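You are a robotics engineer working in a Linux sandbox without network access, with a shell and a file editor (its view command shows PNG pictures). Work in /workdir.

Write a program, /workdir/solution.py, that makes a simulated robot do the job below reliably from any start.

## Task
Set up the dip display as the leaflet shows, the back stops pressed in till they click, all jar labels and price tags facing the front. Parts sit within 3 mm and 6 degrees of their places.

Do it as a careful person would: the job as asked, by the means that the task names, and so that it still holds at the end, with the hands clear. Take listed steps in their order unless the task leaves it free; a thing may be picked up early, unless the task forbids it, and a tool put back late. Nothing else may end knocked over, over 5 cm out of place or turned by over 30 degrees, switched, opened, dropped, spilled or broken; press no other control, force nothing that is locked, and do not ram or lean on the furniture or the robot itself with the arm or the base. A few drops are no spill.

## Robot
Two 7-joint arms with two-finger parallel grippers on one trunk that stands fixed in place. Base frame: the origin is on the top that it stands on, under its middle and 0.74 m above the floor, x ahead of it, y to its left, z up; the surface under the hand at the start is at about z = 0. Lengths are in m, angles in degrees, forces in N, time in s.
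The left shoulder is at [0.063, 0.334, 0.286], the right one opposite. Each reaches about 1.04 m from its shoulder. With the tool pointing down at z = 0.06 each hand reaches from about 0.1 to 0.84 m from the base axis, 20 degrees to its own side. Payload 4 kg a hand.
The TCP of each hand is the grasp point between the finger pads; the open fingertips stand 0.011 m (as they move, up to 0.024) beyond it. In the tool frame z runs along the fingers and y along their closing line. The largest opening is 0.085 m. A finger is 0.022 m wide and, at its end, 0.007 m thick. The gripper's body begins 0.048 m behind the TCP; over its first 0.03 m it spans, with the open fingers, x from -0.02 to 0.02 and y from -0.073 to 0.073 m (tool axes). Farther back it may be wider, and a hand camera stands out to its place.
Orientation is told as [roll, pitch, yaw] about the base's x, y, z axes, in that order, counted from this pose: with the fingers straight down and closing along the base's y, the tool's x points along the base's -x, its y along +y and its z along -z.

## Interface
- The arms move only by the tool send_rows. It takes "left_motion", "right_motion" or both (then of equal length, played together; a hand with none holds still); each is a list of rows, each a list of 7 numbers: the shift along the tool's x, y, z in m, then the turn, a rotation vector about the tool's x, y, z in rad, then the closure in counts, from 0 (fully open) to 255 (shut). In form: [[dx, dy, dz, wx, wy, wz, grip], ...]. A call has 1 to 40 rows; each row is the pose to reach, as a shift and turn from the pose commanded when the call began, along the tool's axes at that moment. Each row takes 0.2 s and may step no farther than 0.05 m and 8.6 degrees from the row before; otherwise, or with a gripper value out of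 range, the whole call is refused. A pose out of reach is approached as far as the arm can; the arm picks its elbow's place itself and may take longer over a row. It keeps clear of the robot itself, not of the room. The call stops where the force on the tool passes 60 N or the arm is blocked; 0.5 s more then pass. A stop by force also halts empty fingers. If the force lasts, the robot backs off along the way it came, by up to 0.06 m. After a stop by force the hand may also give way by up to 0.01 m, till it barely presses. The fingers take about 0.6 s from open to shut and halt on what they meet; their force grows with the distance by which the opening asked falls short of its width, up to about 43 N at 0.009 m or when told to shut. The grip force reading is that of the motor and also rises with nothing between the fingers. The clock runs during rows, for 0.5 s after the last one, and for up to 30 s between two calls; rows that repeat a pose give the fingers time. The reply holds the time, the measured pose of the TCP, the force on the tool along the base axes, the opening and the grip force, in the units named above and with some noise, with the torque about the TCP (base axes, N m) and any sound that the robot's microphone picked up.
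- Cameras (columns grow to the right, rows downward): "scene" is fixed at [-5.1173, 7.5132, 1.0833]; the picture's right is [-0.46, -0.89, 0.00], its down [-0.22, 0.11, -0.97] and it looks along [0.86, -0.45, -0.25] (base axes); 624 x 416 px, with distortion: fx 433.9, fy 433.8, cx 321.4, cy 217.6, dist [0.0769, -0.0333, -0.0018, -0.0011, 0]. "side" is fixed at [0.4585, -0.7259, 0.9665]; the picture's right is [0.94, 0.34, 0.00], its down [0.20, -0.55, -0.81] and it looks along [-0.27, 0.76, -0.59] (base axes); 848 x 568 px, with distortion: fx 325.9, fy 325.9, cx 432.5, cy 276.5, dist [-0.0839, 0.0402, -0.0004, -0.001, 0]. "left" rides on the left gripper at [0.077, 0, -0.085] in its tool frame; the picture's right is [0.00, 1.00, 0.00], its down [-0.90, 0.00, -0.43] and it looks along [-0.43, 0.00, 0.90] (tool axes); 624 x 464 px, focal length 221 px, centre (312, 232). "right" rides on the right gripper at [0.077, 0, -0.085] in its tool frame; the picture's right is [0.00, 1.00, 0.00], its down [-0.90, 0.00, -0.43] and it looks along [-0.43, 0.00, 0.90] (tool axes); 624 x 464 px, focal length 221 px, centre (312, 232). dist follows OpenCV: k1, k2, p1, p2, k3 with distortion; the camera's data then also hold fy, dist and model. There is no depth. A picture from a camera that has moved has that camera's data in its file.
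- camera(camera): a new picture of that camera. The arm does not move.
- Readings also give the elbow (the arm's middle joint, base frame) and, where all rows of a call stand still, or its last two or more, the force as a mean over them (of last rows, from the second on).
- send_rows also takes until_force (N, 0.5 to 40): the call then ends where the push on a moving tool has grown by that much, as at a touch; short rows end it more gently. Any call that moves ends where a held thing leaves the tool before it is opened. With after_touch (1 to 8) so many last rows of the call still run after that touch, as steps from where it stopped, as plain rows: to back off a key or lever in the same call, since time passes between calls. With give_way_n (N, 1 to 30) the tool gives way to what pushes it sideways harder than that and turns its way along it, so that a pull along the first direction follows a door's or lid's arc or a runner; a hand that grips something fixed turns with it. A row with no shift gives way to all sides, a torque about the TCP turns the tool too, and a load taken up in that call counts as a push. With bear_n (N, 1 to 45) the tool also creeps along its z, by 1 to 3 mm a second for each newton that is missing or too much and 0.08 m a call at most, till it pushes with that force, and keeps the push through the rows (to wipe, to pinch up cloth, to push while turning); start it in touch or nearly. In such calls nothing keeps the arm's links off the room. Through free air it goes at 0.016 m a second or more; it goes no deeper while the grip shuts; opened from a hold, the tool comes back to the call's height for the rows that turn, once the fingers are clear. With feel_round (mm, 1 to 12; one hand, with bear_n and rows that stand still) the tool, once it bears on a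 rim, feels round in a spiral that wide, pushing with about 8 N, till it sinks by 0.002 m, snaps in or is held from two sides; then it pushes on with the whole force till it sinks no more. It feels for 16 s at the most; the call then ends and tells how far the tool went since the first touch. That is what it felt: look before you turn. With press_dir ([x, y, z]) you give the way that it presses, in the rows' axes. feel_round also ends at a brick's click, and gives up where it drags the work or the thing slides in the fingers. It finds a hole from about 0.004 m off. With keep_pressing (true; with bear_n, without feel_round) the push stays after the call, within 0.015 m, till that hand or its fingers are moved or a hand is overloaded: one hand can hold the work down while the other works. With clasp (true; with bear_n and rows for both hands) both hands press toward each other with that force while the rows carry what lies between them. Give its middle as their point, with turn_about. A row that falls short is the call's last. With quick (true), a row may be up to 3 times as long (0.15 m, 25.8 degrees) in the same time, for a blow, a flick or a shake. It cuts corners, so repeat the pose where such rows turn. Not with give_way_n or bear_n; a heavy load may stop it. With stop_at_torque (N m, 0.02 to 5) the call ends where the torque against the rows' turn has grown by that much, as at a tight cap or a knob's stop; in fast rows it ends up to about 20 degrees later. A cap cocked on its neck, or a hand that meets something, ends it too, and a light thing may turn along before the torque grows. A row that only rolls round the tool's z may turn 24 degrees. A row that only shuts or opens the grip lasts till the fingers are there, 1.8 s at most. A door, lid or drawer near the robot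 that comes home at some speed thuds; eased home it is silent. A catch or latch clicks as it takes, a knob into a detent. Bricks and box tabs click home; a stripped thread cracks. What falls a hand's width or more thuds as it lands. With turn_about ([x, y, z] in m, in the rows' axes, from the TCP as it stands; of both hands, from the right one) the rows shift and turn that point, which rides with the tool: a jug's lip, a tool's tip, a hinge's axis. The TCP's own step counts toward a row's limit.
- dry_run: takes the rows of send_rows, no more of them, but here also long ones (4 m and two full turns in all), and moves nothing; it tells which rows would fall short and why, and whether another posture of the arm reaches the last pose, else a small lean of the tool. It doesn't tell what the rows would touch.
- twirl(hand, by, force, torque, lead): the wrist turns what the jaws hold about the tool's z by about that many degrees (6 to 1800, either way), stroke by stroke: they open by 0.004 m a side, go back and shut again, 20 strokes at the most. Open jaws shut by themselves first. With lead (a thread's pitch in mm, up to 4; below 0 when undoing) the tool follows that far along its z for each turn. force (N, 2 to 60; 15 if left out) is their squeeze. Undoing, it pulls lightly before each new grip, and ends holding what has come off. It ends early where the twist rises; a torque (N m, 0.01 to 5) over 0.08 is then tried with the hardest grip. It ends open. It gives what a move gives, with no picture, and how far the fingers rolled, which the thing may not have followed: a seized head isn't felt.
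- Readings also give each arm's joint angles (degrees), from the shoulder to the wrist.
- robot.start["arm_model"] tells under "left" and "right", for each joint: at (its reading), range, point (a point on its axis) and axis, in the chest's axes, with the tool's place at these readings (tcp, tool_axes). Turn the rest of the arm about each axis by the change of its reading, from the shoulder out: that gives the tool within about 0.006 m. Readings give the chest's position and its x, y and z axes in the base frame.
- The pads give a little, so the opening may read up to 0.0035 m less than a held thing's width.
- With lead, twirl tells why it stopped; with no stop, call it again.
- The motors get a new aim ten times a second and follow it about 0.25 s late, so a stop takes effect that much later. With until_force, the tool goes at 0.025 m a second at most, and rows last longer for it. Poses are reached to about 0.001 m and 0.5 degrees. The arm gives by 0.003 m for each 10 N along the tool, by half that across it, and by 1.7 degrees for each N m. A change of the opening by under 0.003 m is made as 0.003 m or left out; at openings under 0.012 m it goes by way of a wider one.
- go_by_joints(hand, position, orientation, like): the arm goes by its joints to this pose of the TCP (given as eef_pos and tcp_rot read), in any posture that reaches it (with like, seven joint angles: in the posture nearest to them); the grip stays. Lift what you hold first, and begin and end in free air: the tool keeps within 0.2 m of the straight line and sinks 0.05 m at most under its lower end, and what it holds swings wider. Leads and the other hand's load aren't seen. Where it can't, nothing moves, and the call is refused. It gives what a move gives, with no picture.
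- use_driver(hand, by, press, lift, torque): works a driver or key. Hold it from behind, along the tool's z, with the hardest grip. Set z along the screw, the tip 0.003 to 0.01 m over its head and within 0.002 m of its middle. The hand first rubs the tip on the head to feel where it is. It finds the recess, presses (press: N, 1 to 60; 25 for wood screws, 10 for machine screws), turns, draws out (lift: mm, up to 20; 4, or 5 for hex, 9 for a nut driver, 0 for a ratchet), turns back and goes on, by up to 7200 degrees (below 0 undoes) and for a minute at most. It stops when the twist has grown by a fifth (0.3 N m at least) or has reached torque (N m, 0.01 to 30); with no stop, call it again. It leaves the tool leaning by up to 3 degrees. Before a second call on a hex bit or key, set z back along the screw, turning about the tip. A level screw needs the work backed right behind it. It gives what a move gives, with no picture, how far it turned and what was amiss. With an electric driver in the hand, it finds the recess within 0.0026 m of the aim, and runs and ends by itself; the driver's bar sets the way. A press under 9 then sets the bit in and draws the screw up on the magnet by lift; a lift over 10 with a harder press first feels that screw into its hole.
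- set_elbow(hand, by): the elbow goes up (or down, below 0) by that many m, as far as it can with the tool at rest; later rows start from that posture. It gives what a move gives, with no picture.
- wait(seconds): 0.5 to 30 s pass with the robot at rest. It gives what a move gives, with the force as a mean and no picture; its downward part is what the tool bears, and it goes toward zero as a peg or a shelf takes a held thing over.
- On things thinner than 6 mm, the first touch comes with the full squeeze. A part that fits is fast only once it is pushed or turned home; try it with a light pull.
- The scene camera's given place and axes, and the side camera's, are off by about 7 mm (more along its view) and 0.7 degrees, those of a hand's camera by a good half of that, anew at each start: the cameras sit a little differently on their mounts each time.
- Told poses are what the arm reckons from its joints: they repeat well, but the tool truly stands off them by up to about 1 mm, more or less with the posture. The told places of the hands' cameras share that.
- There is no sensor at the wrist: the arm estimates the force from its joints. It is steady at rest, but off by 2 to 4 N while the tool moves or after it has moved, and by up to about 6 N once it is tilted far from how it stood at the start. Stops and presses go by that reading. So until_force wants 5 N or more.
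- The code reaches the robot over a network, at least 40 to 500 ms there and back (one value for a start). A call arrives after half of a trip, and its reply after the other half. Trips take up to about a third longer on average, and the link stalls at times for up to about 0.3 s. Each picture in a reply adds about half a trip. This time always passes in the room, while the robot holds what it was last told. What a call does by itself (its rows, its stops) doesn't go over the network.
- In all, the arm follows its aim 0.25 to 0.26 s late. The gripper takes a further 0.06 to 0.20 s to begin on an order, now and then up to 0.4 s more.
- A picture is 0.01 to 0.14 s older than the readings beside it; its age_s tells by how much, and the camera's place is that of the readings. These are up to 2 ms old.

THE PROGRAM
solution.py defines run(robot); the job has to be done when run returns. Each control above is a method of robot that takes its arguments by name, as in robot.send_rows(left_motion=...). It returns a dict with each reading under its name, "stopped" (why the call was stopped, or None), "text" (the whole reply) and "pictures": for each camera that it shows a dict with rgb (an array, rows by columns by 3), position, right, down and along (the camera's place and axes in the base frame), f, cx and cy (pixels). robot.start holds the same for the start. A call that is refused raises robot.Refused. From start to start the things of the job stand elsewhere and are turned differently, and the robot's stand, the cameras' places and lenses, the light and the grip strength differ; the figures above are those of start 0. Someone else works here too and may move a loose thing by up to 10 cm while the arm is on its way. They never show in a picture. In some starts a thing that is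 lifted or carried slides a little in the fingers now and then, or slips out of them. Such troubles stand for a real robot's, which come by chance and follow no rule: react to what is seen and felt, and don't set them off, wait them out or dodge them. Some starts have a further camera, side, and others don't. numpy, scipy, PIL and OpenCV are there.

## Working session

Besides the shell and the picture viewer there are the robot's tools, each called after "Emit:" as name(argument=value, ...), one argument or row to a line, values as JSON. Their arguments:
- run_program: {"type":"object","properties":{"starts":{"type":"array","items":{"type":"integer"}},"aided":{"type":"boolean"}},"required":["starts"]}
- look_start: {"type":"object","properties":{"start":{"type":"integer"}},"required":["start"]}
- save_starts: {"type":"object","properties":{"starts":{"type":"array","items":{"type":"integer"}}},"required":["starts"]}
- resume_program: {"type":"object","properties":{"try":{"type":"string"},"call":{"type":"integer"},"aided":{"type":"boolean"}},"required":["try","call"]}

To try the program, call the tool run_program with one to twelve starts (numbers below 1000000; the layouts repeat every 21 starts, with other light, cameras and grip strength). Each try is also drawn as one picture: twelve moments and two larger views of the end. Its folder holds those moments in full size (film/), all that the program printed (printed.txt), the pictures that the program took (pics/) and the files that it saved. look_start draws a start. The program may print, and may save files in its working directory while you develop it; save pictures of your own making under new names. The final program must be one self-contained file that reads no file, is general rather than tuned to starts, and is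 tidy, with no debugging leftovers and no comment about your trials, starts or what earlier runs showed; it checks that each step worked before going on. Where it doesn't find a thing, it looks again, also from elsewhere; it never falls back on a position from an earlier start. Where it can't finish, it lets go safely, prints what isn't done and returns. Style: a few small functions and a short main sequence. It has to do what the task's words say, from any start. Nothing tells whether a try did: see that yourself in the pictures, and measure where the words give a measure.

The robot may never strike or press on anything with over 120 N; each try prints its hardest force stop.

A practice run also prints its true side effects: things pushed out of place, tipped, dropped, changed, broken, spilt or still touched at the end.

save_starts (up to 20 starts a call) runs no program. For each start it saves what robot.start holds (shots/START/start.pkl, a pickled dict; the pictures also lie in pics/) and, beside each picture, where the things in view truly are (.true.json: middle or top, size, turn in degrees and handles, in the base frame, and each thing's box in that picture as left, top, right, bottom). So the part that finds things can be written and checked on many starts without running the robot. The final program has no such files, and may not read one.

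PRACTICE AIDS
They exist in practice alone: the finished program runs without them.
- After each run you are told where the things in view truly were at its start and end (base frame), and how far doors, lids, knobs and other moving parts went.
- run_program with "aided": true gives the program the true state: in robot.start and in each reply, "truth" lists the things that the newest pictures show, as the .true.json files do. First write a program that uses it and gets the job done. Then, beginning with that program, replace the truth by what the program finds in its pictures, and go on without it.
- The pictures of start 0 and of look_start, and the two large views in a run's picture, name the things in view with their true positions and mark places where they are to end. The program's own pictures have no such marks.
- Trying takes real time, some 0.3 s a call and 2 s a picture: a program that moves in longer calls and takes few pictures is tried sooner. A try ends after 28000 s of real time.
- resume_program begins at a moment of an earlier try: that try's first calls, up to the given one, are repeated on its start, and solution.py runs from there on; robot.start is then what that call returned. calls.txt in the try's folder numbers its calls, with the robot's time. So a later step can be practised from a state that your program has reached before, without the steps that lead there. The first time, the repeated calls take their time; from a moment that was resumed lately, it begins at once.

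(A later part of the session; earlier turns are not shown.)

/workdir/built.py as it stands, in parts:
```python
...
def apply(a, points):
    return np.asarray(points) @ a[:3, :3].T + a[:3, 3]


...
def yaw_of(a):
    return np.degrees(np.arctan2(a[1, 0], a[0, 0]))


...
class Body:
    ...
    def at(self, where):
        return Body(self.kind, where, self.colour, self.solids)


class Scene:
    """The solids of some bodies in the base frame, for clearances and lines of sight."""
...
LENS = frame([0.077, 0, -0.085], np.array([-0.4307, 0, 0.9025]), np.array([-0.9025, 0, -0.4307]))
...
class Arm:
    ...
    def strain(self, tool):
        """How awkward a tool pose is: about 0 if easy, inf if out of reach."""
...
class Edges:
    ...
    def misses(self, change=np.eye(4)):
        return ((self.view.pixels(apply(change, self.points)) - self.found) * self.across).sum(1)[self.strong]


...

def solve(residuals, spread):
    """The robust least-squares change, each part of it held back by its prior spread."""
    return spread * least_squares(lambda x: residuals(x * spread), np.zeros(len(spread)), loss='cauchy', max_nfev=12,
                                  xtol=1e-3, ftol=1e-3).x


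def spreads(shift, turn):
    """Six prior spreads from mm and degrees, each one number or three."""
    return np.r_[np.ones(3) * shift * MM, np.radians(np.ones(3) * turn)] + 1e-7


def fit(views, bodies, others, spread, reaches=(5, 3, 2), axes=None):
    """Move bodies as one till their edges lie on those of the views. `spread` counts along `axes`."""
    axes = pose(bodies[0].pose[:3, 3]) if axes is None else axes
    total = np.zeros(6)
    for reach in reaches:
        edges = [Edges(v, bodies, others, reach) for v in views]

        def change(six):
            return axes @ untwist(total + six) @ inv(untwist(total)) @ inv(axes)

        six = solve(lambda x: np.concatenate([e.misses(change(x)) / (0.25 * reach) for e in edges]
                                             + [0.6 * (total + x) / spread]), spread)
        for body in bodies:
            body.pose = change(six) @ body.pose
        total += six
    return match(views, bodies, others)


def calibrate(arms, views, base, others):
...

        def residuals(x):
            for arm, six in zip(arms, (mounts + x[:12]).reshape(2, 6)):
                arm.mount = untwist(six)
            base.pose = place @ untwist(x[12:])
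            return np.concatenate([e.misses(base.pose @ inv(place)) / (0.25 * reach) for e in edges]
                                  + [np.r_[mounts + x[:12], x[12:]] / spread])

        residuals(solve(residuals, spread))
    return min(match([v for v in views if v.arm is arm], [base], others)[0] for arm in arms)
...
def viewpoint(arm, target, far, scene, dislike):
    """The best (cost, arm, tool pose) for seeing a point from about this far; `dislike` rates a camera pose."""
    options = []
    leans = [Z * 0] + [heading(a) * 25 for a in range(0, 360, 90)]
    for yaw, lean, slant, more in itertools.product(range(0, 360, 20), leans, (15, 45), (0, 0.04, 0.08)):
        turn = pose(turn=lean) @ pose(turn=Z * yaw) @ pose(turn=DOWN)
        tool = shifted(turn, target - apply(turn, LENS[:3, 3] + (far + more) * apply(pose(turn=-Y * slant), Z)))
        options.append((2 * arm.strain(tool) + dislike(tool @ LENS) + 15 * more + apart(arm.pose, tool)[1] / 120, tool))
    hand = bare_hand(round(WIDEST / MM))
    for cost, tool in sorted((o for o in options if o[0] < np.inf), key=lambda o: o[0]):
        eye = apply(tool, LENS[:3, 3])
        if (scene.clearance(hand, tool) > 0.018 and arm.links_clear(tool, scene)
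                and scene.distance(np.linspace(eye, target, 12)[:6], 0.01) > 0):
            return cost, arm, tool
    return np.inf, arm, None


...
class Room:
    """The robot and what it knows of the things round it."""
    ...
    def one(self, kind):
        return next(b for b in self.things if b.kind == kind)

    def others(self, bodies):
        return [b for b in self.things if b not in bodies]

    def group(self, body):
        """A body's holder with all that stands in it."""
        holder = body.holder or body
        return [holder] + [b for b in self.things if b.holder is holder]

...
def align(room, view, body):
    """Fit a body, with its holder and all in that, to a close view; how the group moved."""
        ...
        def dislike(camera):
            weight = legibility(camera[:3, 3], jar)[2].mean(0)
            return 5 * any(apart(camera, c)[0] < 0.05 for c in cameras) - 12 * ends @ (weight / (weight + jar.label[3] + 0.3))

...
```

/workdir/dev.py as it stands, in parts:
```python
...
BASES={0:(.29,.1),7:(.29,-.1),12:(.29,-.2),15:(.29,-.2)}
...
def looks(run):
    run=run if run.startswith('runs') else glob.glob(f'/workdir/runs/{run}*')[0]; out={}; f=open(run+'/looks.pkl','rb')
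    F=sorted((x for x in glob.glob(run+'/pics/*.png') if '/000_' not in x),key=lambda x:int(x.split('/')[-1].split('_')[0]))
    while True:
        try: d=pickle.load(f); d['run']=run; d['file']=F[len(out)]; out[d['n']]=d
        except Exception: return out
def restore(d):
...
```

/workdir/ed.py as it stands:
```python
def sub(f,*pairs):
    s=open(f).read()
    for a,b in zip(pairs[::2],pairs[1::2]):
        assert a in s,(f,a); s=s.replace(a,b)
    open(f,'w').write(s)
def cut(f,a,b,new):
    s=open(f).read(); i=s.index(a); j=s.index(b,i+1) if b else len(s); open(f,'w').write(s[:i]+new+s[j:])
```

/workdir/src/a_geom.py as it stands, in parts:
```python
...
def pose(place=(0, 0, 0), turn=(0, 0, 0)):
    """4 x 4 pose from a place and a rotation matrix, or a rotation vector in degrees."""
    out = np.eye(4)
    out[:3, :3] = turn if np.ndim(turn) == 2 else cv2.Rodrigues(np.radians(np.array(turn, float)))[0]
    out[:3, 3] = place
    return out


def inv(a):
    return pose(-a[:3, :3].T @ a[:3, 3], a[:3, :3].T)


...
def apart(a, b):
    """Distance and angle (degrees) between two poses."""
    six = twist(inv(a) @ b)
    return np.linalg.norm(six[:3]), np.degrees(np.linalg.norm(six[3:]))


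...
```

View /workdir/m1.png

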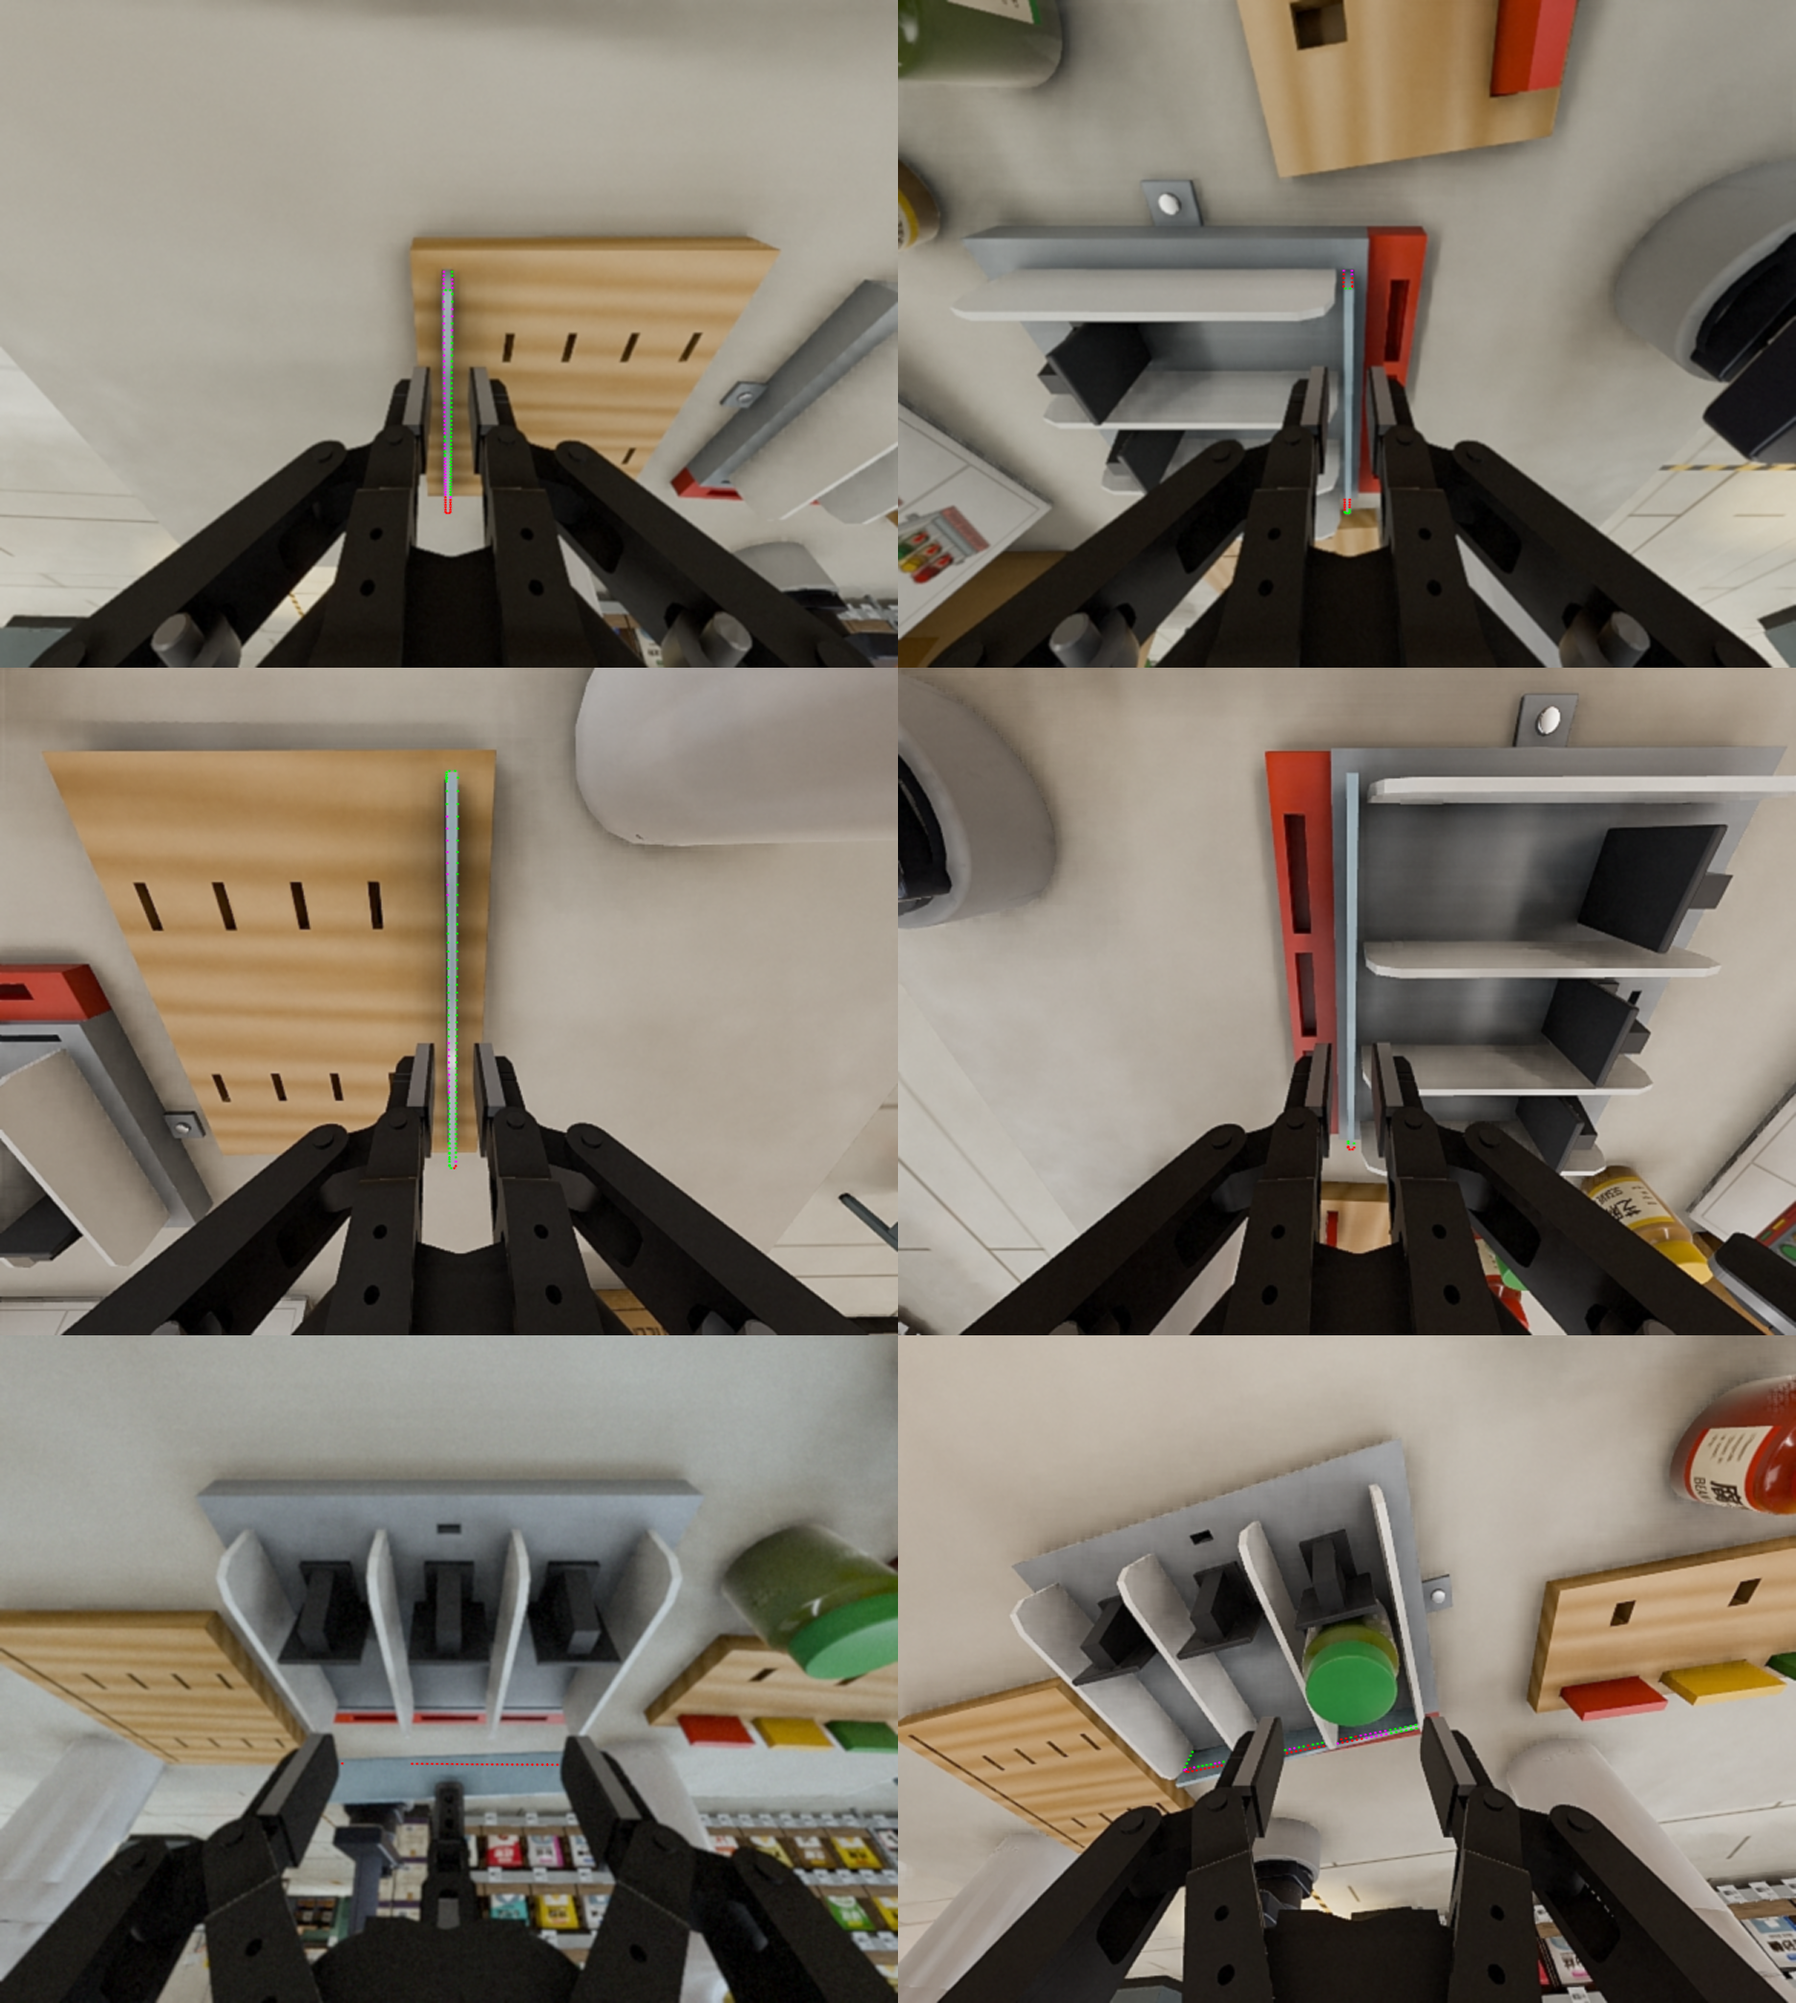

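```bash
cd /workdir && sed -n '/look #411/,/look #465/p' runs/016_start22/log.txt | cut -c1-200; awk '/^--- 41[89] /,/^--- 437 /' runs/016_start22/texts.txt | grep -E "^---|right_eef|right_tcp|right_finger|right_ft|right_torque" | paste - - - - - - | cut -c1-260; sed -n '/look #532/,/look #558/p' runs/016_start22/log.txt | cut -c1-200
```

```text
  look #411 right (peek) green jar true-est [-0.   0.3  0. ] yaw 0.5 tilt 0
 = face green jar@[ 440.  -558.3   -0. ]/1 -> [0.833 0.794] (0.3s)
 = next_move [green jar@[ 440.  -558.3   -0. ]/-36] [ 184.6 -318.3   20.3]/-0.1 -> [4.67 green jar@[ 440.  -558.3   -0. ]/-36 right grasp(w46 [ 0.  0. 83.] lean0) [400. 120.   0.]/0.0] (7.7s)
 > pick #411 t=587 right green jar@[ 440.  -558.3   -0. ]/-36 grasp(w46 [ 0.  0. 83.] lean0)
  look #417 right (pick) green jar true-est [-0.   0.3  0. ] yaw -0.5 tilt 0
  = align green jar@[ 440.  -558.3   -0. ]/-36 -> [  1.9  -0.4 -12.1]/0.0 (0.0s)
  = confirm green jar@[ 441.9 -558.6   -1.2]/-36 -> [0.879 58] (0.0s)
      #419 t=607 send_rows right 10 [ 440.5 -558.2   81.7] F [1.5, 0.5, -0.2] gap 0.0564  
 > put #424 t=613 right grasp(w46 [ 0.  0. 83.] lean0) [400. 120.   0.]/0.0 0
      #429 t=634 send_rows right 12 [400.  119.7 110.7] F [0.3, 1.0, -2.9] gap 0.0452  
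      #433 t=639 send_rows right 15 [400.3 120.5  84.1] F [0.7, -0.5, -2.8] gap 0.0452 stopped in row 8 (right hand): touch 
 look #436 right (bring) green jar true-est [-1. -0.  0.] yaw 5.0 tilt 0
 = confirm green jar@[400. 120.   0.]/0 -> [0.568 74] (0.0s)
 = face green jar@[400. 120.   0.]/0 -> [0.833 0.794] (0.0s)
 = next_move [green jar@[400. 120.   0.]/0] [ 184.6 -318.3   20.3]/-0.1 -> [1.64 green jar@[400. 120.   0.]/0 left grasp(w46 [ 0.  0. 83.] lean0) [ 184.6 -318.3   20.3]/-0.1] (0.5s)
 > pick #436 t=642 left green jar@[400. 120.   0.]/0 grasp(w46 [ 0.  0. 83.] lean0)
  look #447 left (pick) green jar true-est [-1. -0.  0.] yaw 5.0 tilt 0
  = align green jar@[400. 120.   0.]/0 -> [ -0.2  -0.5 -11.5]/0.0 (0.0s)
  = confirm green jar@[399.7 119.5  -2.1]/0 -> [0.959 74] (0.0s)
      #449 t=667 send_rows left 10 [397.6 119.5  80.3] F [-0.5, -2.3, 2.4] gap 0.0561  
 > put #453 t=672 left grasp(w46 [ 0.  0. 83.] lean0) [ 184.6 -318.3   20.3]/-0.1 0
      #457 t=680 send_rows left 12 [ 184.8 -318.4  170.4] F [-1.4, -1.1, -1.8] gap 0.0455  
  look #458 left (put) green jar* true-est [-0.4  0.2  2.1] yaw 4.3 tilt 2
  = align base@[ 240.2 -250.4    0.2]/-0 -> [-0.1 -0.1 -0.3]/-0.0 (0.2s)
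      #462 t=688 send_rows left 15 [ 185.  -318.5  101.2] F [0.4, -1.9, -1.2] gap 0.0455 stopped in row 17 (left hand): touch 
 look #465 left (bring) green jar true-est [-0.8 -0.5  0.2] yaw 4.1 tilt 0
--- 418 send_rows [('right_motion', 1)]	right_eef_pos: [0.4391, -0.5587, 0.1055]	right_tcp_rot: [-0.3, 1.2, 159.7]	right_ft_force: [0.3, -0.2, -1.0]	right_torque: [0.02, -0.03, 0.02]	right_finger_gap: 0.0564
--- 419 send_rows [('right_motion', 5), ('until_force', 10)]	right_eef_pos: [0.4405, -0.5582, 0.0817]	right_tcp_rot: [-0.3, 1.1, 159.8]	right_ft_force: [1.5, 0.5, -0.2]	right_torque: [-0.13, 0.19, 0.04]	right_finger_gap: 0.0564
--- 420 send_rows [('right_motion', 1)]	right_eef_pos: [0.4394, -0.5592, 0.0817]	right_tcp_rot: [-0.1, 1.6, 159.3]	right_ft_force: [0.8, 0.4, -1.5]	right_torque: [-0.01, 0.12, 0.07]	right_finger_gap: 0.0564
--- 421 send_rows [('right_motion', 1)]	right_eef_pos: [0.4397, -0.5577, 0.0811]	right_tcp_rot: [-0.2, 1.1, 159.3]	right_ft_force: [0.1, -0.2, -1.5]	right_torque: [0.02, 0.05, 0.13]	right_finger_gap: 0.0564
--- 422 send_rows [('right_motion', 1)]	right_eef_pos: [0.4407, -0.5585, 0.081]	right_tcp_rot: [-0.7, 1.3, 159.2]	right_ft_force: [0.3, -2.1, -0.7]	right_torque: [0.48, -0.03, 0.07]	right_finger_gap: 0.0564
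--- 423 send_rows [('right_motion', 2)]	right_eef_pos: [0.4406, -0.5589, 0.0821]	right_tcp_rot: [-0.7, 1.3, 159.7]	right_ft_force: [0.5, -1.4, -2.0]	right_torque: [0.27, -0.05, 0.14]	right_finger_gap: 0.0455
--- 424 send_rows [('right_motion', 4)]	right_eef_pos: [0.4398, -0.5583, 0.1057]	right_tcp_rot: [-0.3, 1.1, 159.4]	right_ft_force: [0.6, -0.1, -2.7]	right_torque: [0.07, -0.06, -0.11]	right_finger_gap: 0.0455
--- 425 dry_run [('right_motion', 27)]	--- 426 send_rows [('right_motion', 8)]	right_eef_pos: [0.438, -0.5575, 0.4059]	right_tcp_rot: [-0.3, 1.0, 159.4]	right_ft_force: [0.5, -0.4, -3.8]	right_torque: [0.11, -0.07, 0.04]
right_finger_gap: 0.0452	--- 427 send_rows [('right_motion', 20)]	right_eef_pos: [0.4841, 0.0117, 0.4049]	right_tcp_rot: [0.1, 0.3, -171.0]	right_ft_force: [0.2, 0.1, -3.0]	right_torque: [0.09, -0.06, -0.02]
right_finger_gap: 0.0452	--- 428 send_rows [('right_motion', 4)]	right_eef_pos: [0.4002, 0.1194, 0.4055]	right_tcp_rot: [-0.2, 0.2, -165.1]	right_ft_force: [0.8, 0.4, -4.5]	right_torque: [0.1, 0.05, 0.05]
right_finger_gap: 0.0452	--- 429 send_rows [('right_motion', 39), ('until_force', 12)]	right_eef_pos: [0.4, 0.1197, 0.1107]	right_tcp_rot: [0.1, -0.2, -165.1]	right_ft_force: [0.3, 1.0, -2.9]	right_torque: [-0.1, 0.11, 0.06]
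right_finger_gap: 0.0452	--- 430 send_rows [('right_motion', 1)]	right_eef_pos: [0.4003, 0.1199, 0.112]	right_tcp_rot: [-0.1, 0.2, -164.7]	right_ft_force: [0.0, 0.6, -2.2]	right_torque: [-0.08, 0.02, 0.03]
right_finger_gap: 0.0452	--- 431 send_rows [('right_motion', 1)]	right_eef_pos: [0.3998, 0.1198, 0.1102]	right_tcp_rot: [0.0, 0.0, -165.3]	right_ft_force: [1.3, 1.4, -4.3]	right_torque: [-0.32, 0.16, 0.13]
right_finger_gap: 0.0452	--- 432 send_rows [('right_motion', 1)]	right_eef_pos: [0.3997, 0.1198, 0.1101]	right_tcp_rot: [0.0, 0.0, -164.7]	right_ft_force: [0.3, 1.3, -3.3]	right_torque: [-0.11, -0.06, -0.09]
right_finger_gap: 0.0452	--- 433 send_rows [('right_motion', 8), ('until_force', 15)]	right_eef_pos: [0.4003, 0.1205, 0.0841]	right_tcp_rot: [0.0, 0.0, -164.7]	right_ft_force: [0.7, -0.5, -2.8]	right_torque: [0.01, 0.09, 0.04]
right_finger_gap: 0.0452	--- 434 send_rows [('right_motion', 2)]	right_eef_pos: [0.4002, 0.1206, 0.0841]	right_tcp_rot: [0.0, 0.0, -165.3]	right_ft_force: [2.1, 0.1, -1.4]	right_torque: [-0.05, 0.12, -0.02]
right_finger_gap: 0.0564	--- 435 send_rows [('right_motion', 3)]	right_eef_pos: [0.3998, 0.1205, 0.1294]	right_tcp_rot: [0.0, 0.0, -165.2]	right_ft_force: [1.6, 0.5, -2.2]	right_torque: [-0.07, 0.09, -0.12]
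right_finger_gap: 0.0564	--- 436 camera [('camera', 'right')]	--- 437 dry_run [('right_motion', 20)]			
  look #532 right (peek) red jar true-est [ 0.1 -0.4  0. ] yaw -0.3 tilt 0
 = face red jar@[ 436.9 -654.6   -0. ]/-2 -> [0.748 -0] (1.7s)
 = next_move [red jar@[ 436.9 -654.6   -0. ]/69] [ 185.  -182.5   20.3]/-0.0 -> [3.07 red jar@[ 436.9 -654.6   -0. ]/69 right grasp(w46 [-4.  4. 82.] lean20) [ 185.  -182.5   20.3]/-0.0] (0.4s)
 > pick #532 t=788 right red jar@[ 436.9 -654.6   -0. ]/69 grasp(w46 [-4.  4. 82.] lean20)
  look #537 right (pick) red jar true-est [ 0.1 -0.4  0. ] yaw -0.3 tilt 0
  = align red jar@[ 436.9 -654.6   -0. ]/69 -> [-0.6 -0.2  1.2]/0.0 (0.0s)
  = confirm red jar@[ 436.2 -654.9    0.1]/69 -> [0.85 40] (0.0s)
      #539 t=798 send_rows right 10 [ 431.4 -656.6   81.6] F [0.2, -0.3, 0.0] gap 0.0561  
 > put #544 t=804 right grasp(w46 [-4.  4. 82.] lean20) [ 185.  -182.5   20.3]/-0.0 0
      #550 t=823 send_rows right 12 [ 181.9 -178.3  170.7] F [0.1, -0.3, -3.4] gap 0.0452  
  look #551 right (put) red jar* true-est [ 0.8 -0.7 -0.1] yaw 0.0 tilt 0
  = align base@[ 240.3 -250.6    0.1]/-0 -> [-0.7 -0.  -1.4]/0.0 (0.2s)
      #555 t=830 send_rows right 15 [ 180.7 -179.7  101.5] F [0.4, -0.9, -3.9] gap 0.0452 stopped in row 17 (right hand): touch 
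 look #558 right (bring) red jar true-est [ 0.9 -1.5  0.1] yaw -0.0 tilt 0
```

```bash
cd /workdir && cat > t34.py <<'E'
from dev import *
for run in ('013_start26','016_start22','016_start23','016_start28'):
    L=looks(run); k=int(run[-2:])%21; prev=[]
    for n,d in L.items():
        v,W,h=restore(d); seated=[i for i,b in enumerate(W) if b.seated and b.kind=='jar']
        if d['who']!='bring' or len(seated)==len(prev): continue
        key=lambda b:tuple((b.pose[:2,3]/0.02).round()); jar=[W[i] for i in seated if all(apart(W[i].pose,p)[0]>0.02 for p in prev)][0]; prev.append(jar.pose)
        room=Room.__new__(Room); room.things=W; base=room.one('base'); place=inv(base.pose)@jar.pose
        t=min([t for t in d['truth'] if 'jar' in t['name']],key=lambda t:np.linalg.norm(t['centre']-jar.pose[:3,3]-Z*.037)); true=(np.array(t['centre'][:2])-BASES[k]-place[:2,3])*1000
        jar.holder=None; align(room,v,base); jar.pose=base.pose@place
        s=fit([v],[jar],room.others([jar]),spreads((3,3,0),0),(7,4,2)); print(run,n,d['arm'],jar,'true',true.round(1),'seen',((inv(base.pose)@jar.pose)[:2,3]-place[:2,3]).round(4)*1000,np.round(s,2))
E
OMP_NUM_THREADS=1 python t34.py
```

```text
016_start22 344 right green jar true [ 1.5 -1. ] seen [ 1.5 -1.2] [ 0.97 62.  ]
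016_start22 374 right yellow jar true [1.5 0. ] seen [0.9 0.3] [ 0.72 50.  ]
016_start22 405 right red jar true [ 0.5 -0. ] seen [1.3 0.7] [ 0.76 74.  ]
016_start22 465 left green jar true [-0.5 -1. ] seen [-0.8 -1.5] [ 0.74 74.  ]
016_start22 511 right yellow jar true [-0.5 -1. ] seen [-0.1 -0.4] [ 0.94 32.  ]
016_start22 558 right red jar true [ 0.5 -2. ] seen [-0.2 -1.5] [ 0.86 74.  ]
016_start23 381 left red jar true [ 1.5 -0. ] seen [ 1.6 -0.1] [ 0.59 74.  ]
016_start23 410 left yellow jar true [ 0.5 -1. ] seen [ 1.4 -0.2] [ 0.84 50.  ]
016_start23 442 left green jar true [ 0.5 -1. ] seen [-0.2 -1.2] [ 0.77 74.  ]
016_start23 501 right red jar true [ 1.5 -0. ] seen [0.5 0.1] [ 0.74 62.  ]
016_start23 531 right yellow jar true [ 1.5 -0. ] seen [ 0.8 -0.4] [ 0.85 54.  ]
016_start28 383 right green jar true [ 0.5 -0. ] seen [ 0.6 -0.3] [ 0.74 74.  ]
```

```bash
cd /workdir && python - <<'E'
from ed import *
sub('src/d_plan.py','''leans, (15, 45), (0, 0.04, 0.08)):''','''leans, (0, 20, 45), (0, 0.04, 0.08)):''',
'''        options.append((2 * arm.strain(tool) + dislike(tool @ LENS) + 15 * more + apart(arm.pose, tool)[1] / 120, tool))
''','''        if (strain := arm.strain(tool)) < np.inf:
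            options.append((2 * strain + dislike(tool @ LENS) + 15 * more + apart(arm.pose, tool)[1] / 120, tool))
''','sorted((o for o in options if o[0] < np.inf), key=lambda o: o[0]):','sorted(options, key=lambda option: option[0]):')
sub('src/c_see.py','''def solve(residuals, spread):
    """The robust least-squares change, each part of it held back by its prior spread."""
    return spread * least_squares(lambda x: residuals(x * spread), np.zeros(len(spread)), loss='cauchy', max_nfev=12,
                                  xtol=1e-3, ftol=1e-3).x
''','''def solve(misses, so_far, spread):
    """The change that makes the misses least, outliers aside, while the whole change keeps to its prior spread."""
    def residuals(x):
        miss = misses(x * spread)
        return np.r_[np.sign(miss) * np.sqrt(np.log1p(miss ** 2)), so_far / spread + x]

    return spread * least_squares(residuals, np.zeros(len(spread)), max_nfev=12, xtol=1e-3, ftol=1e-3).x
''','''        six = solve(lambda x: np.concatenate([e.misses(change(x)) / (0.25 * reach) for e in edges]
                                             + [0.6 * (total + x) / spread]), spread)''','''        six = solve(lambda x: np.concatenate([e.misses(change(x)) for e in edges]) / (0.25 * reach), total, spread)''',
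'''        def residuals(x):
            for arm''','''        def misses(x):
            for arm''','''            return np.concatenate([e.misses(base.pose @ inv(place)) / (0.25 * reach) for e in edges]
                                  + [np.r_[mounts + x[:12], x[12:]] / spread])

        residuals(solve(residuals, spread))''','''            return np.concatenate([e.misses(base.pose @ inv(place)) for e in edges]) / (0.25 * reach)

        misses(solve(misses, np.r_[mounts, np.zeros(6)], spread))''')
E
cat > t35.py <<'E'
# accuracy of align at picks and puts
from dev import *
import built
NAMES=dict(divider='divider',stop='stop',fence='fence',jar='jar',tag='price tag',flag='flag')
data=[]
for run in sorted(glob.glob('runs/01[6-9]*')):
    for n,d in looks(run).items():
        if d['who'] in('pick','put'): data.append((run,n,d))
for zs,ts in ((0.6,0.15),(0.3,0.1),(0.1,0.05),(1,0.3)):
    E={}
    for run,n,d in data:
        v,W,h=restore(d); room=Room.__new__(Room); room.things=W; k=int(run.split('start')[1])%21
        if d['who']=='put': b=room.one('base'); true=np.r_[BASES[k],0]; c=np.zeros(3); yaw=0
        else:
            b=min([b for b in W if b.kind in NAMES and not b.seated],key=lambda b:np.linalg.norm(apply(b.pose,b.solids[0].corners.mean(0))-d['pose'][:3,3]-d['pose'][:3,2]*.05)); S=Scene([b.at(pose())]); c=(S.low.min(0)+S.high.max(0))/2
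            T=[t for t in d['truth'] if NAMES[b.kind] in t['name'] and np.linalg.norm(t['centre']-apply(b.pose,c))<0.008]
            if not T: continue
            true=np.array(T[0]['centre'])
        g=room.group(b); level = pose(g[0].pose[:3, 3] * [1, 1, 0], Z * yaw_of(g[0].pose)) @ inv(g[0].pose)
        for m in g: m.pose=level@m.pose
        e0=(true-apply(b.pose,c))*1000
        fit([v],g,room.others(g),spreads((2,2,zs),0 if b.kind=='jar' else (ts,ts,0.7)),(7,4,2,2))
        E.setdefault(b.kind,[]).append(np.r_[e0,(true-apply(b.pose,c))*1000])
    print(zs,ts,*[f'{k} {np.sqrt((np.array(e)**2).mean(0))[3:].round(2)}' for k,e in E.items()])
print('before',*[f'{k} {np.sqrt((np.array(e)**2).mean(0))[:3].round(2)}' for k,e in E.items()])
E
OMP_NUM_THREADS=1 python t35.py
```

```text
0.6 0.15 divider [0.6  0.57 0.42] base [0.3  0.55 0.28] stop [0.4  0.41 0.32] fence [0.44 0.67 0.44] jar [0.71 0.51 1.08]
0.3 0.1 divider [0.6  0.57 0.37] base [0.29 0.54 0.26] stop [0.43 0.42 0.23] fence [0.45 0.52 0.25] jar [0.74 0.48 0.46]
0.1 0.05 divider [0.6  0.59 0.21] base [0.3  0.54 0.19] stop [0.44 0.44 0.08] fence [0.48 0.5  0.06] jar [0.82 0.5  0.06]
1 0.3 divider [0.6  0.59 0.45] base [0.3  0.56 0.28] stop [0.39 0.4  0.38] fence [0.58 0.78 0.92] jar [0.72 0.57 1.4 ]
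before divider [0.62 0.63 0.  ] base [0.28 0.54 0.  ] stop [0.22 0.44 0.  ] fence [0.64 0.79 0.  ] jar [0.5  0.52 0.  ]
```

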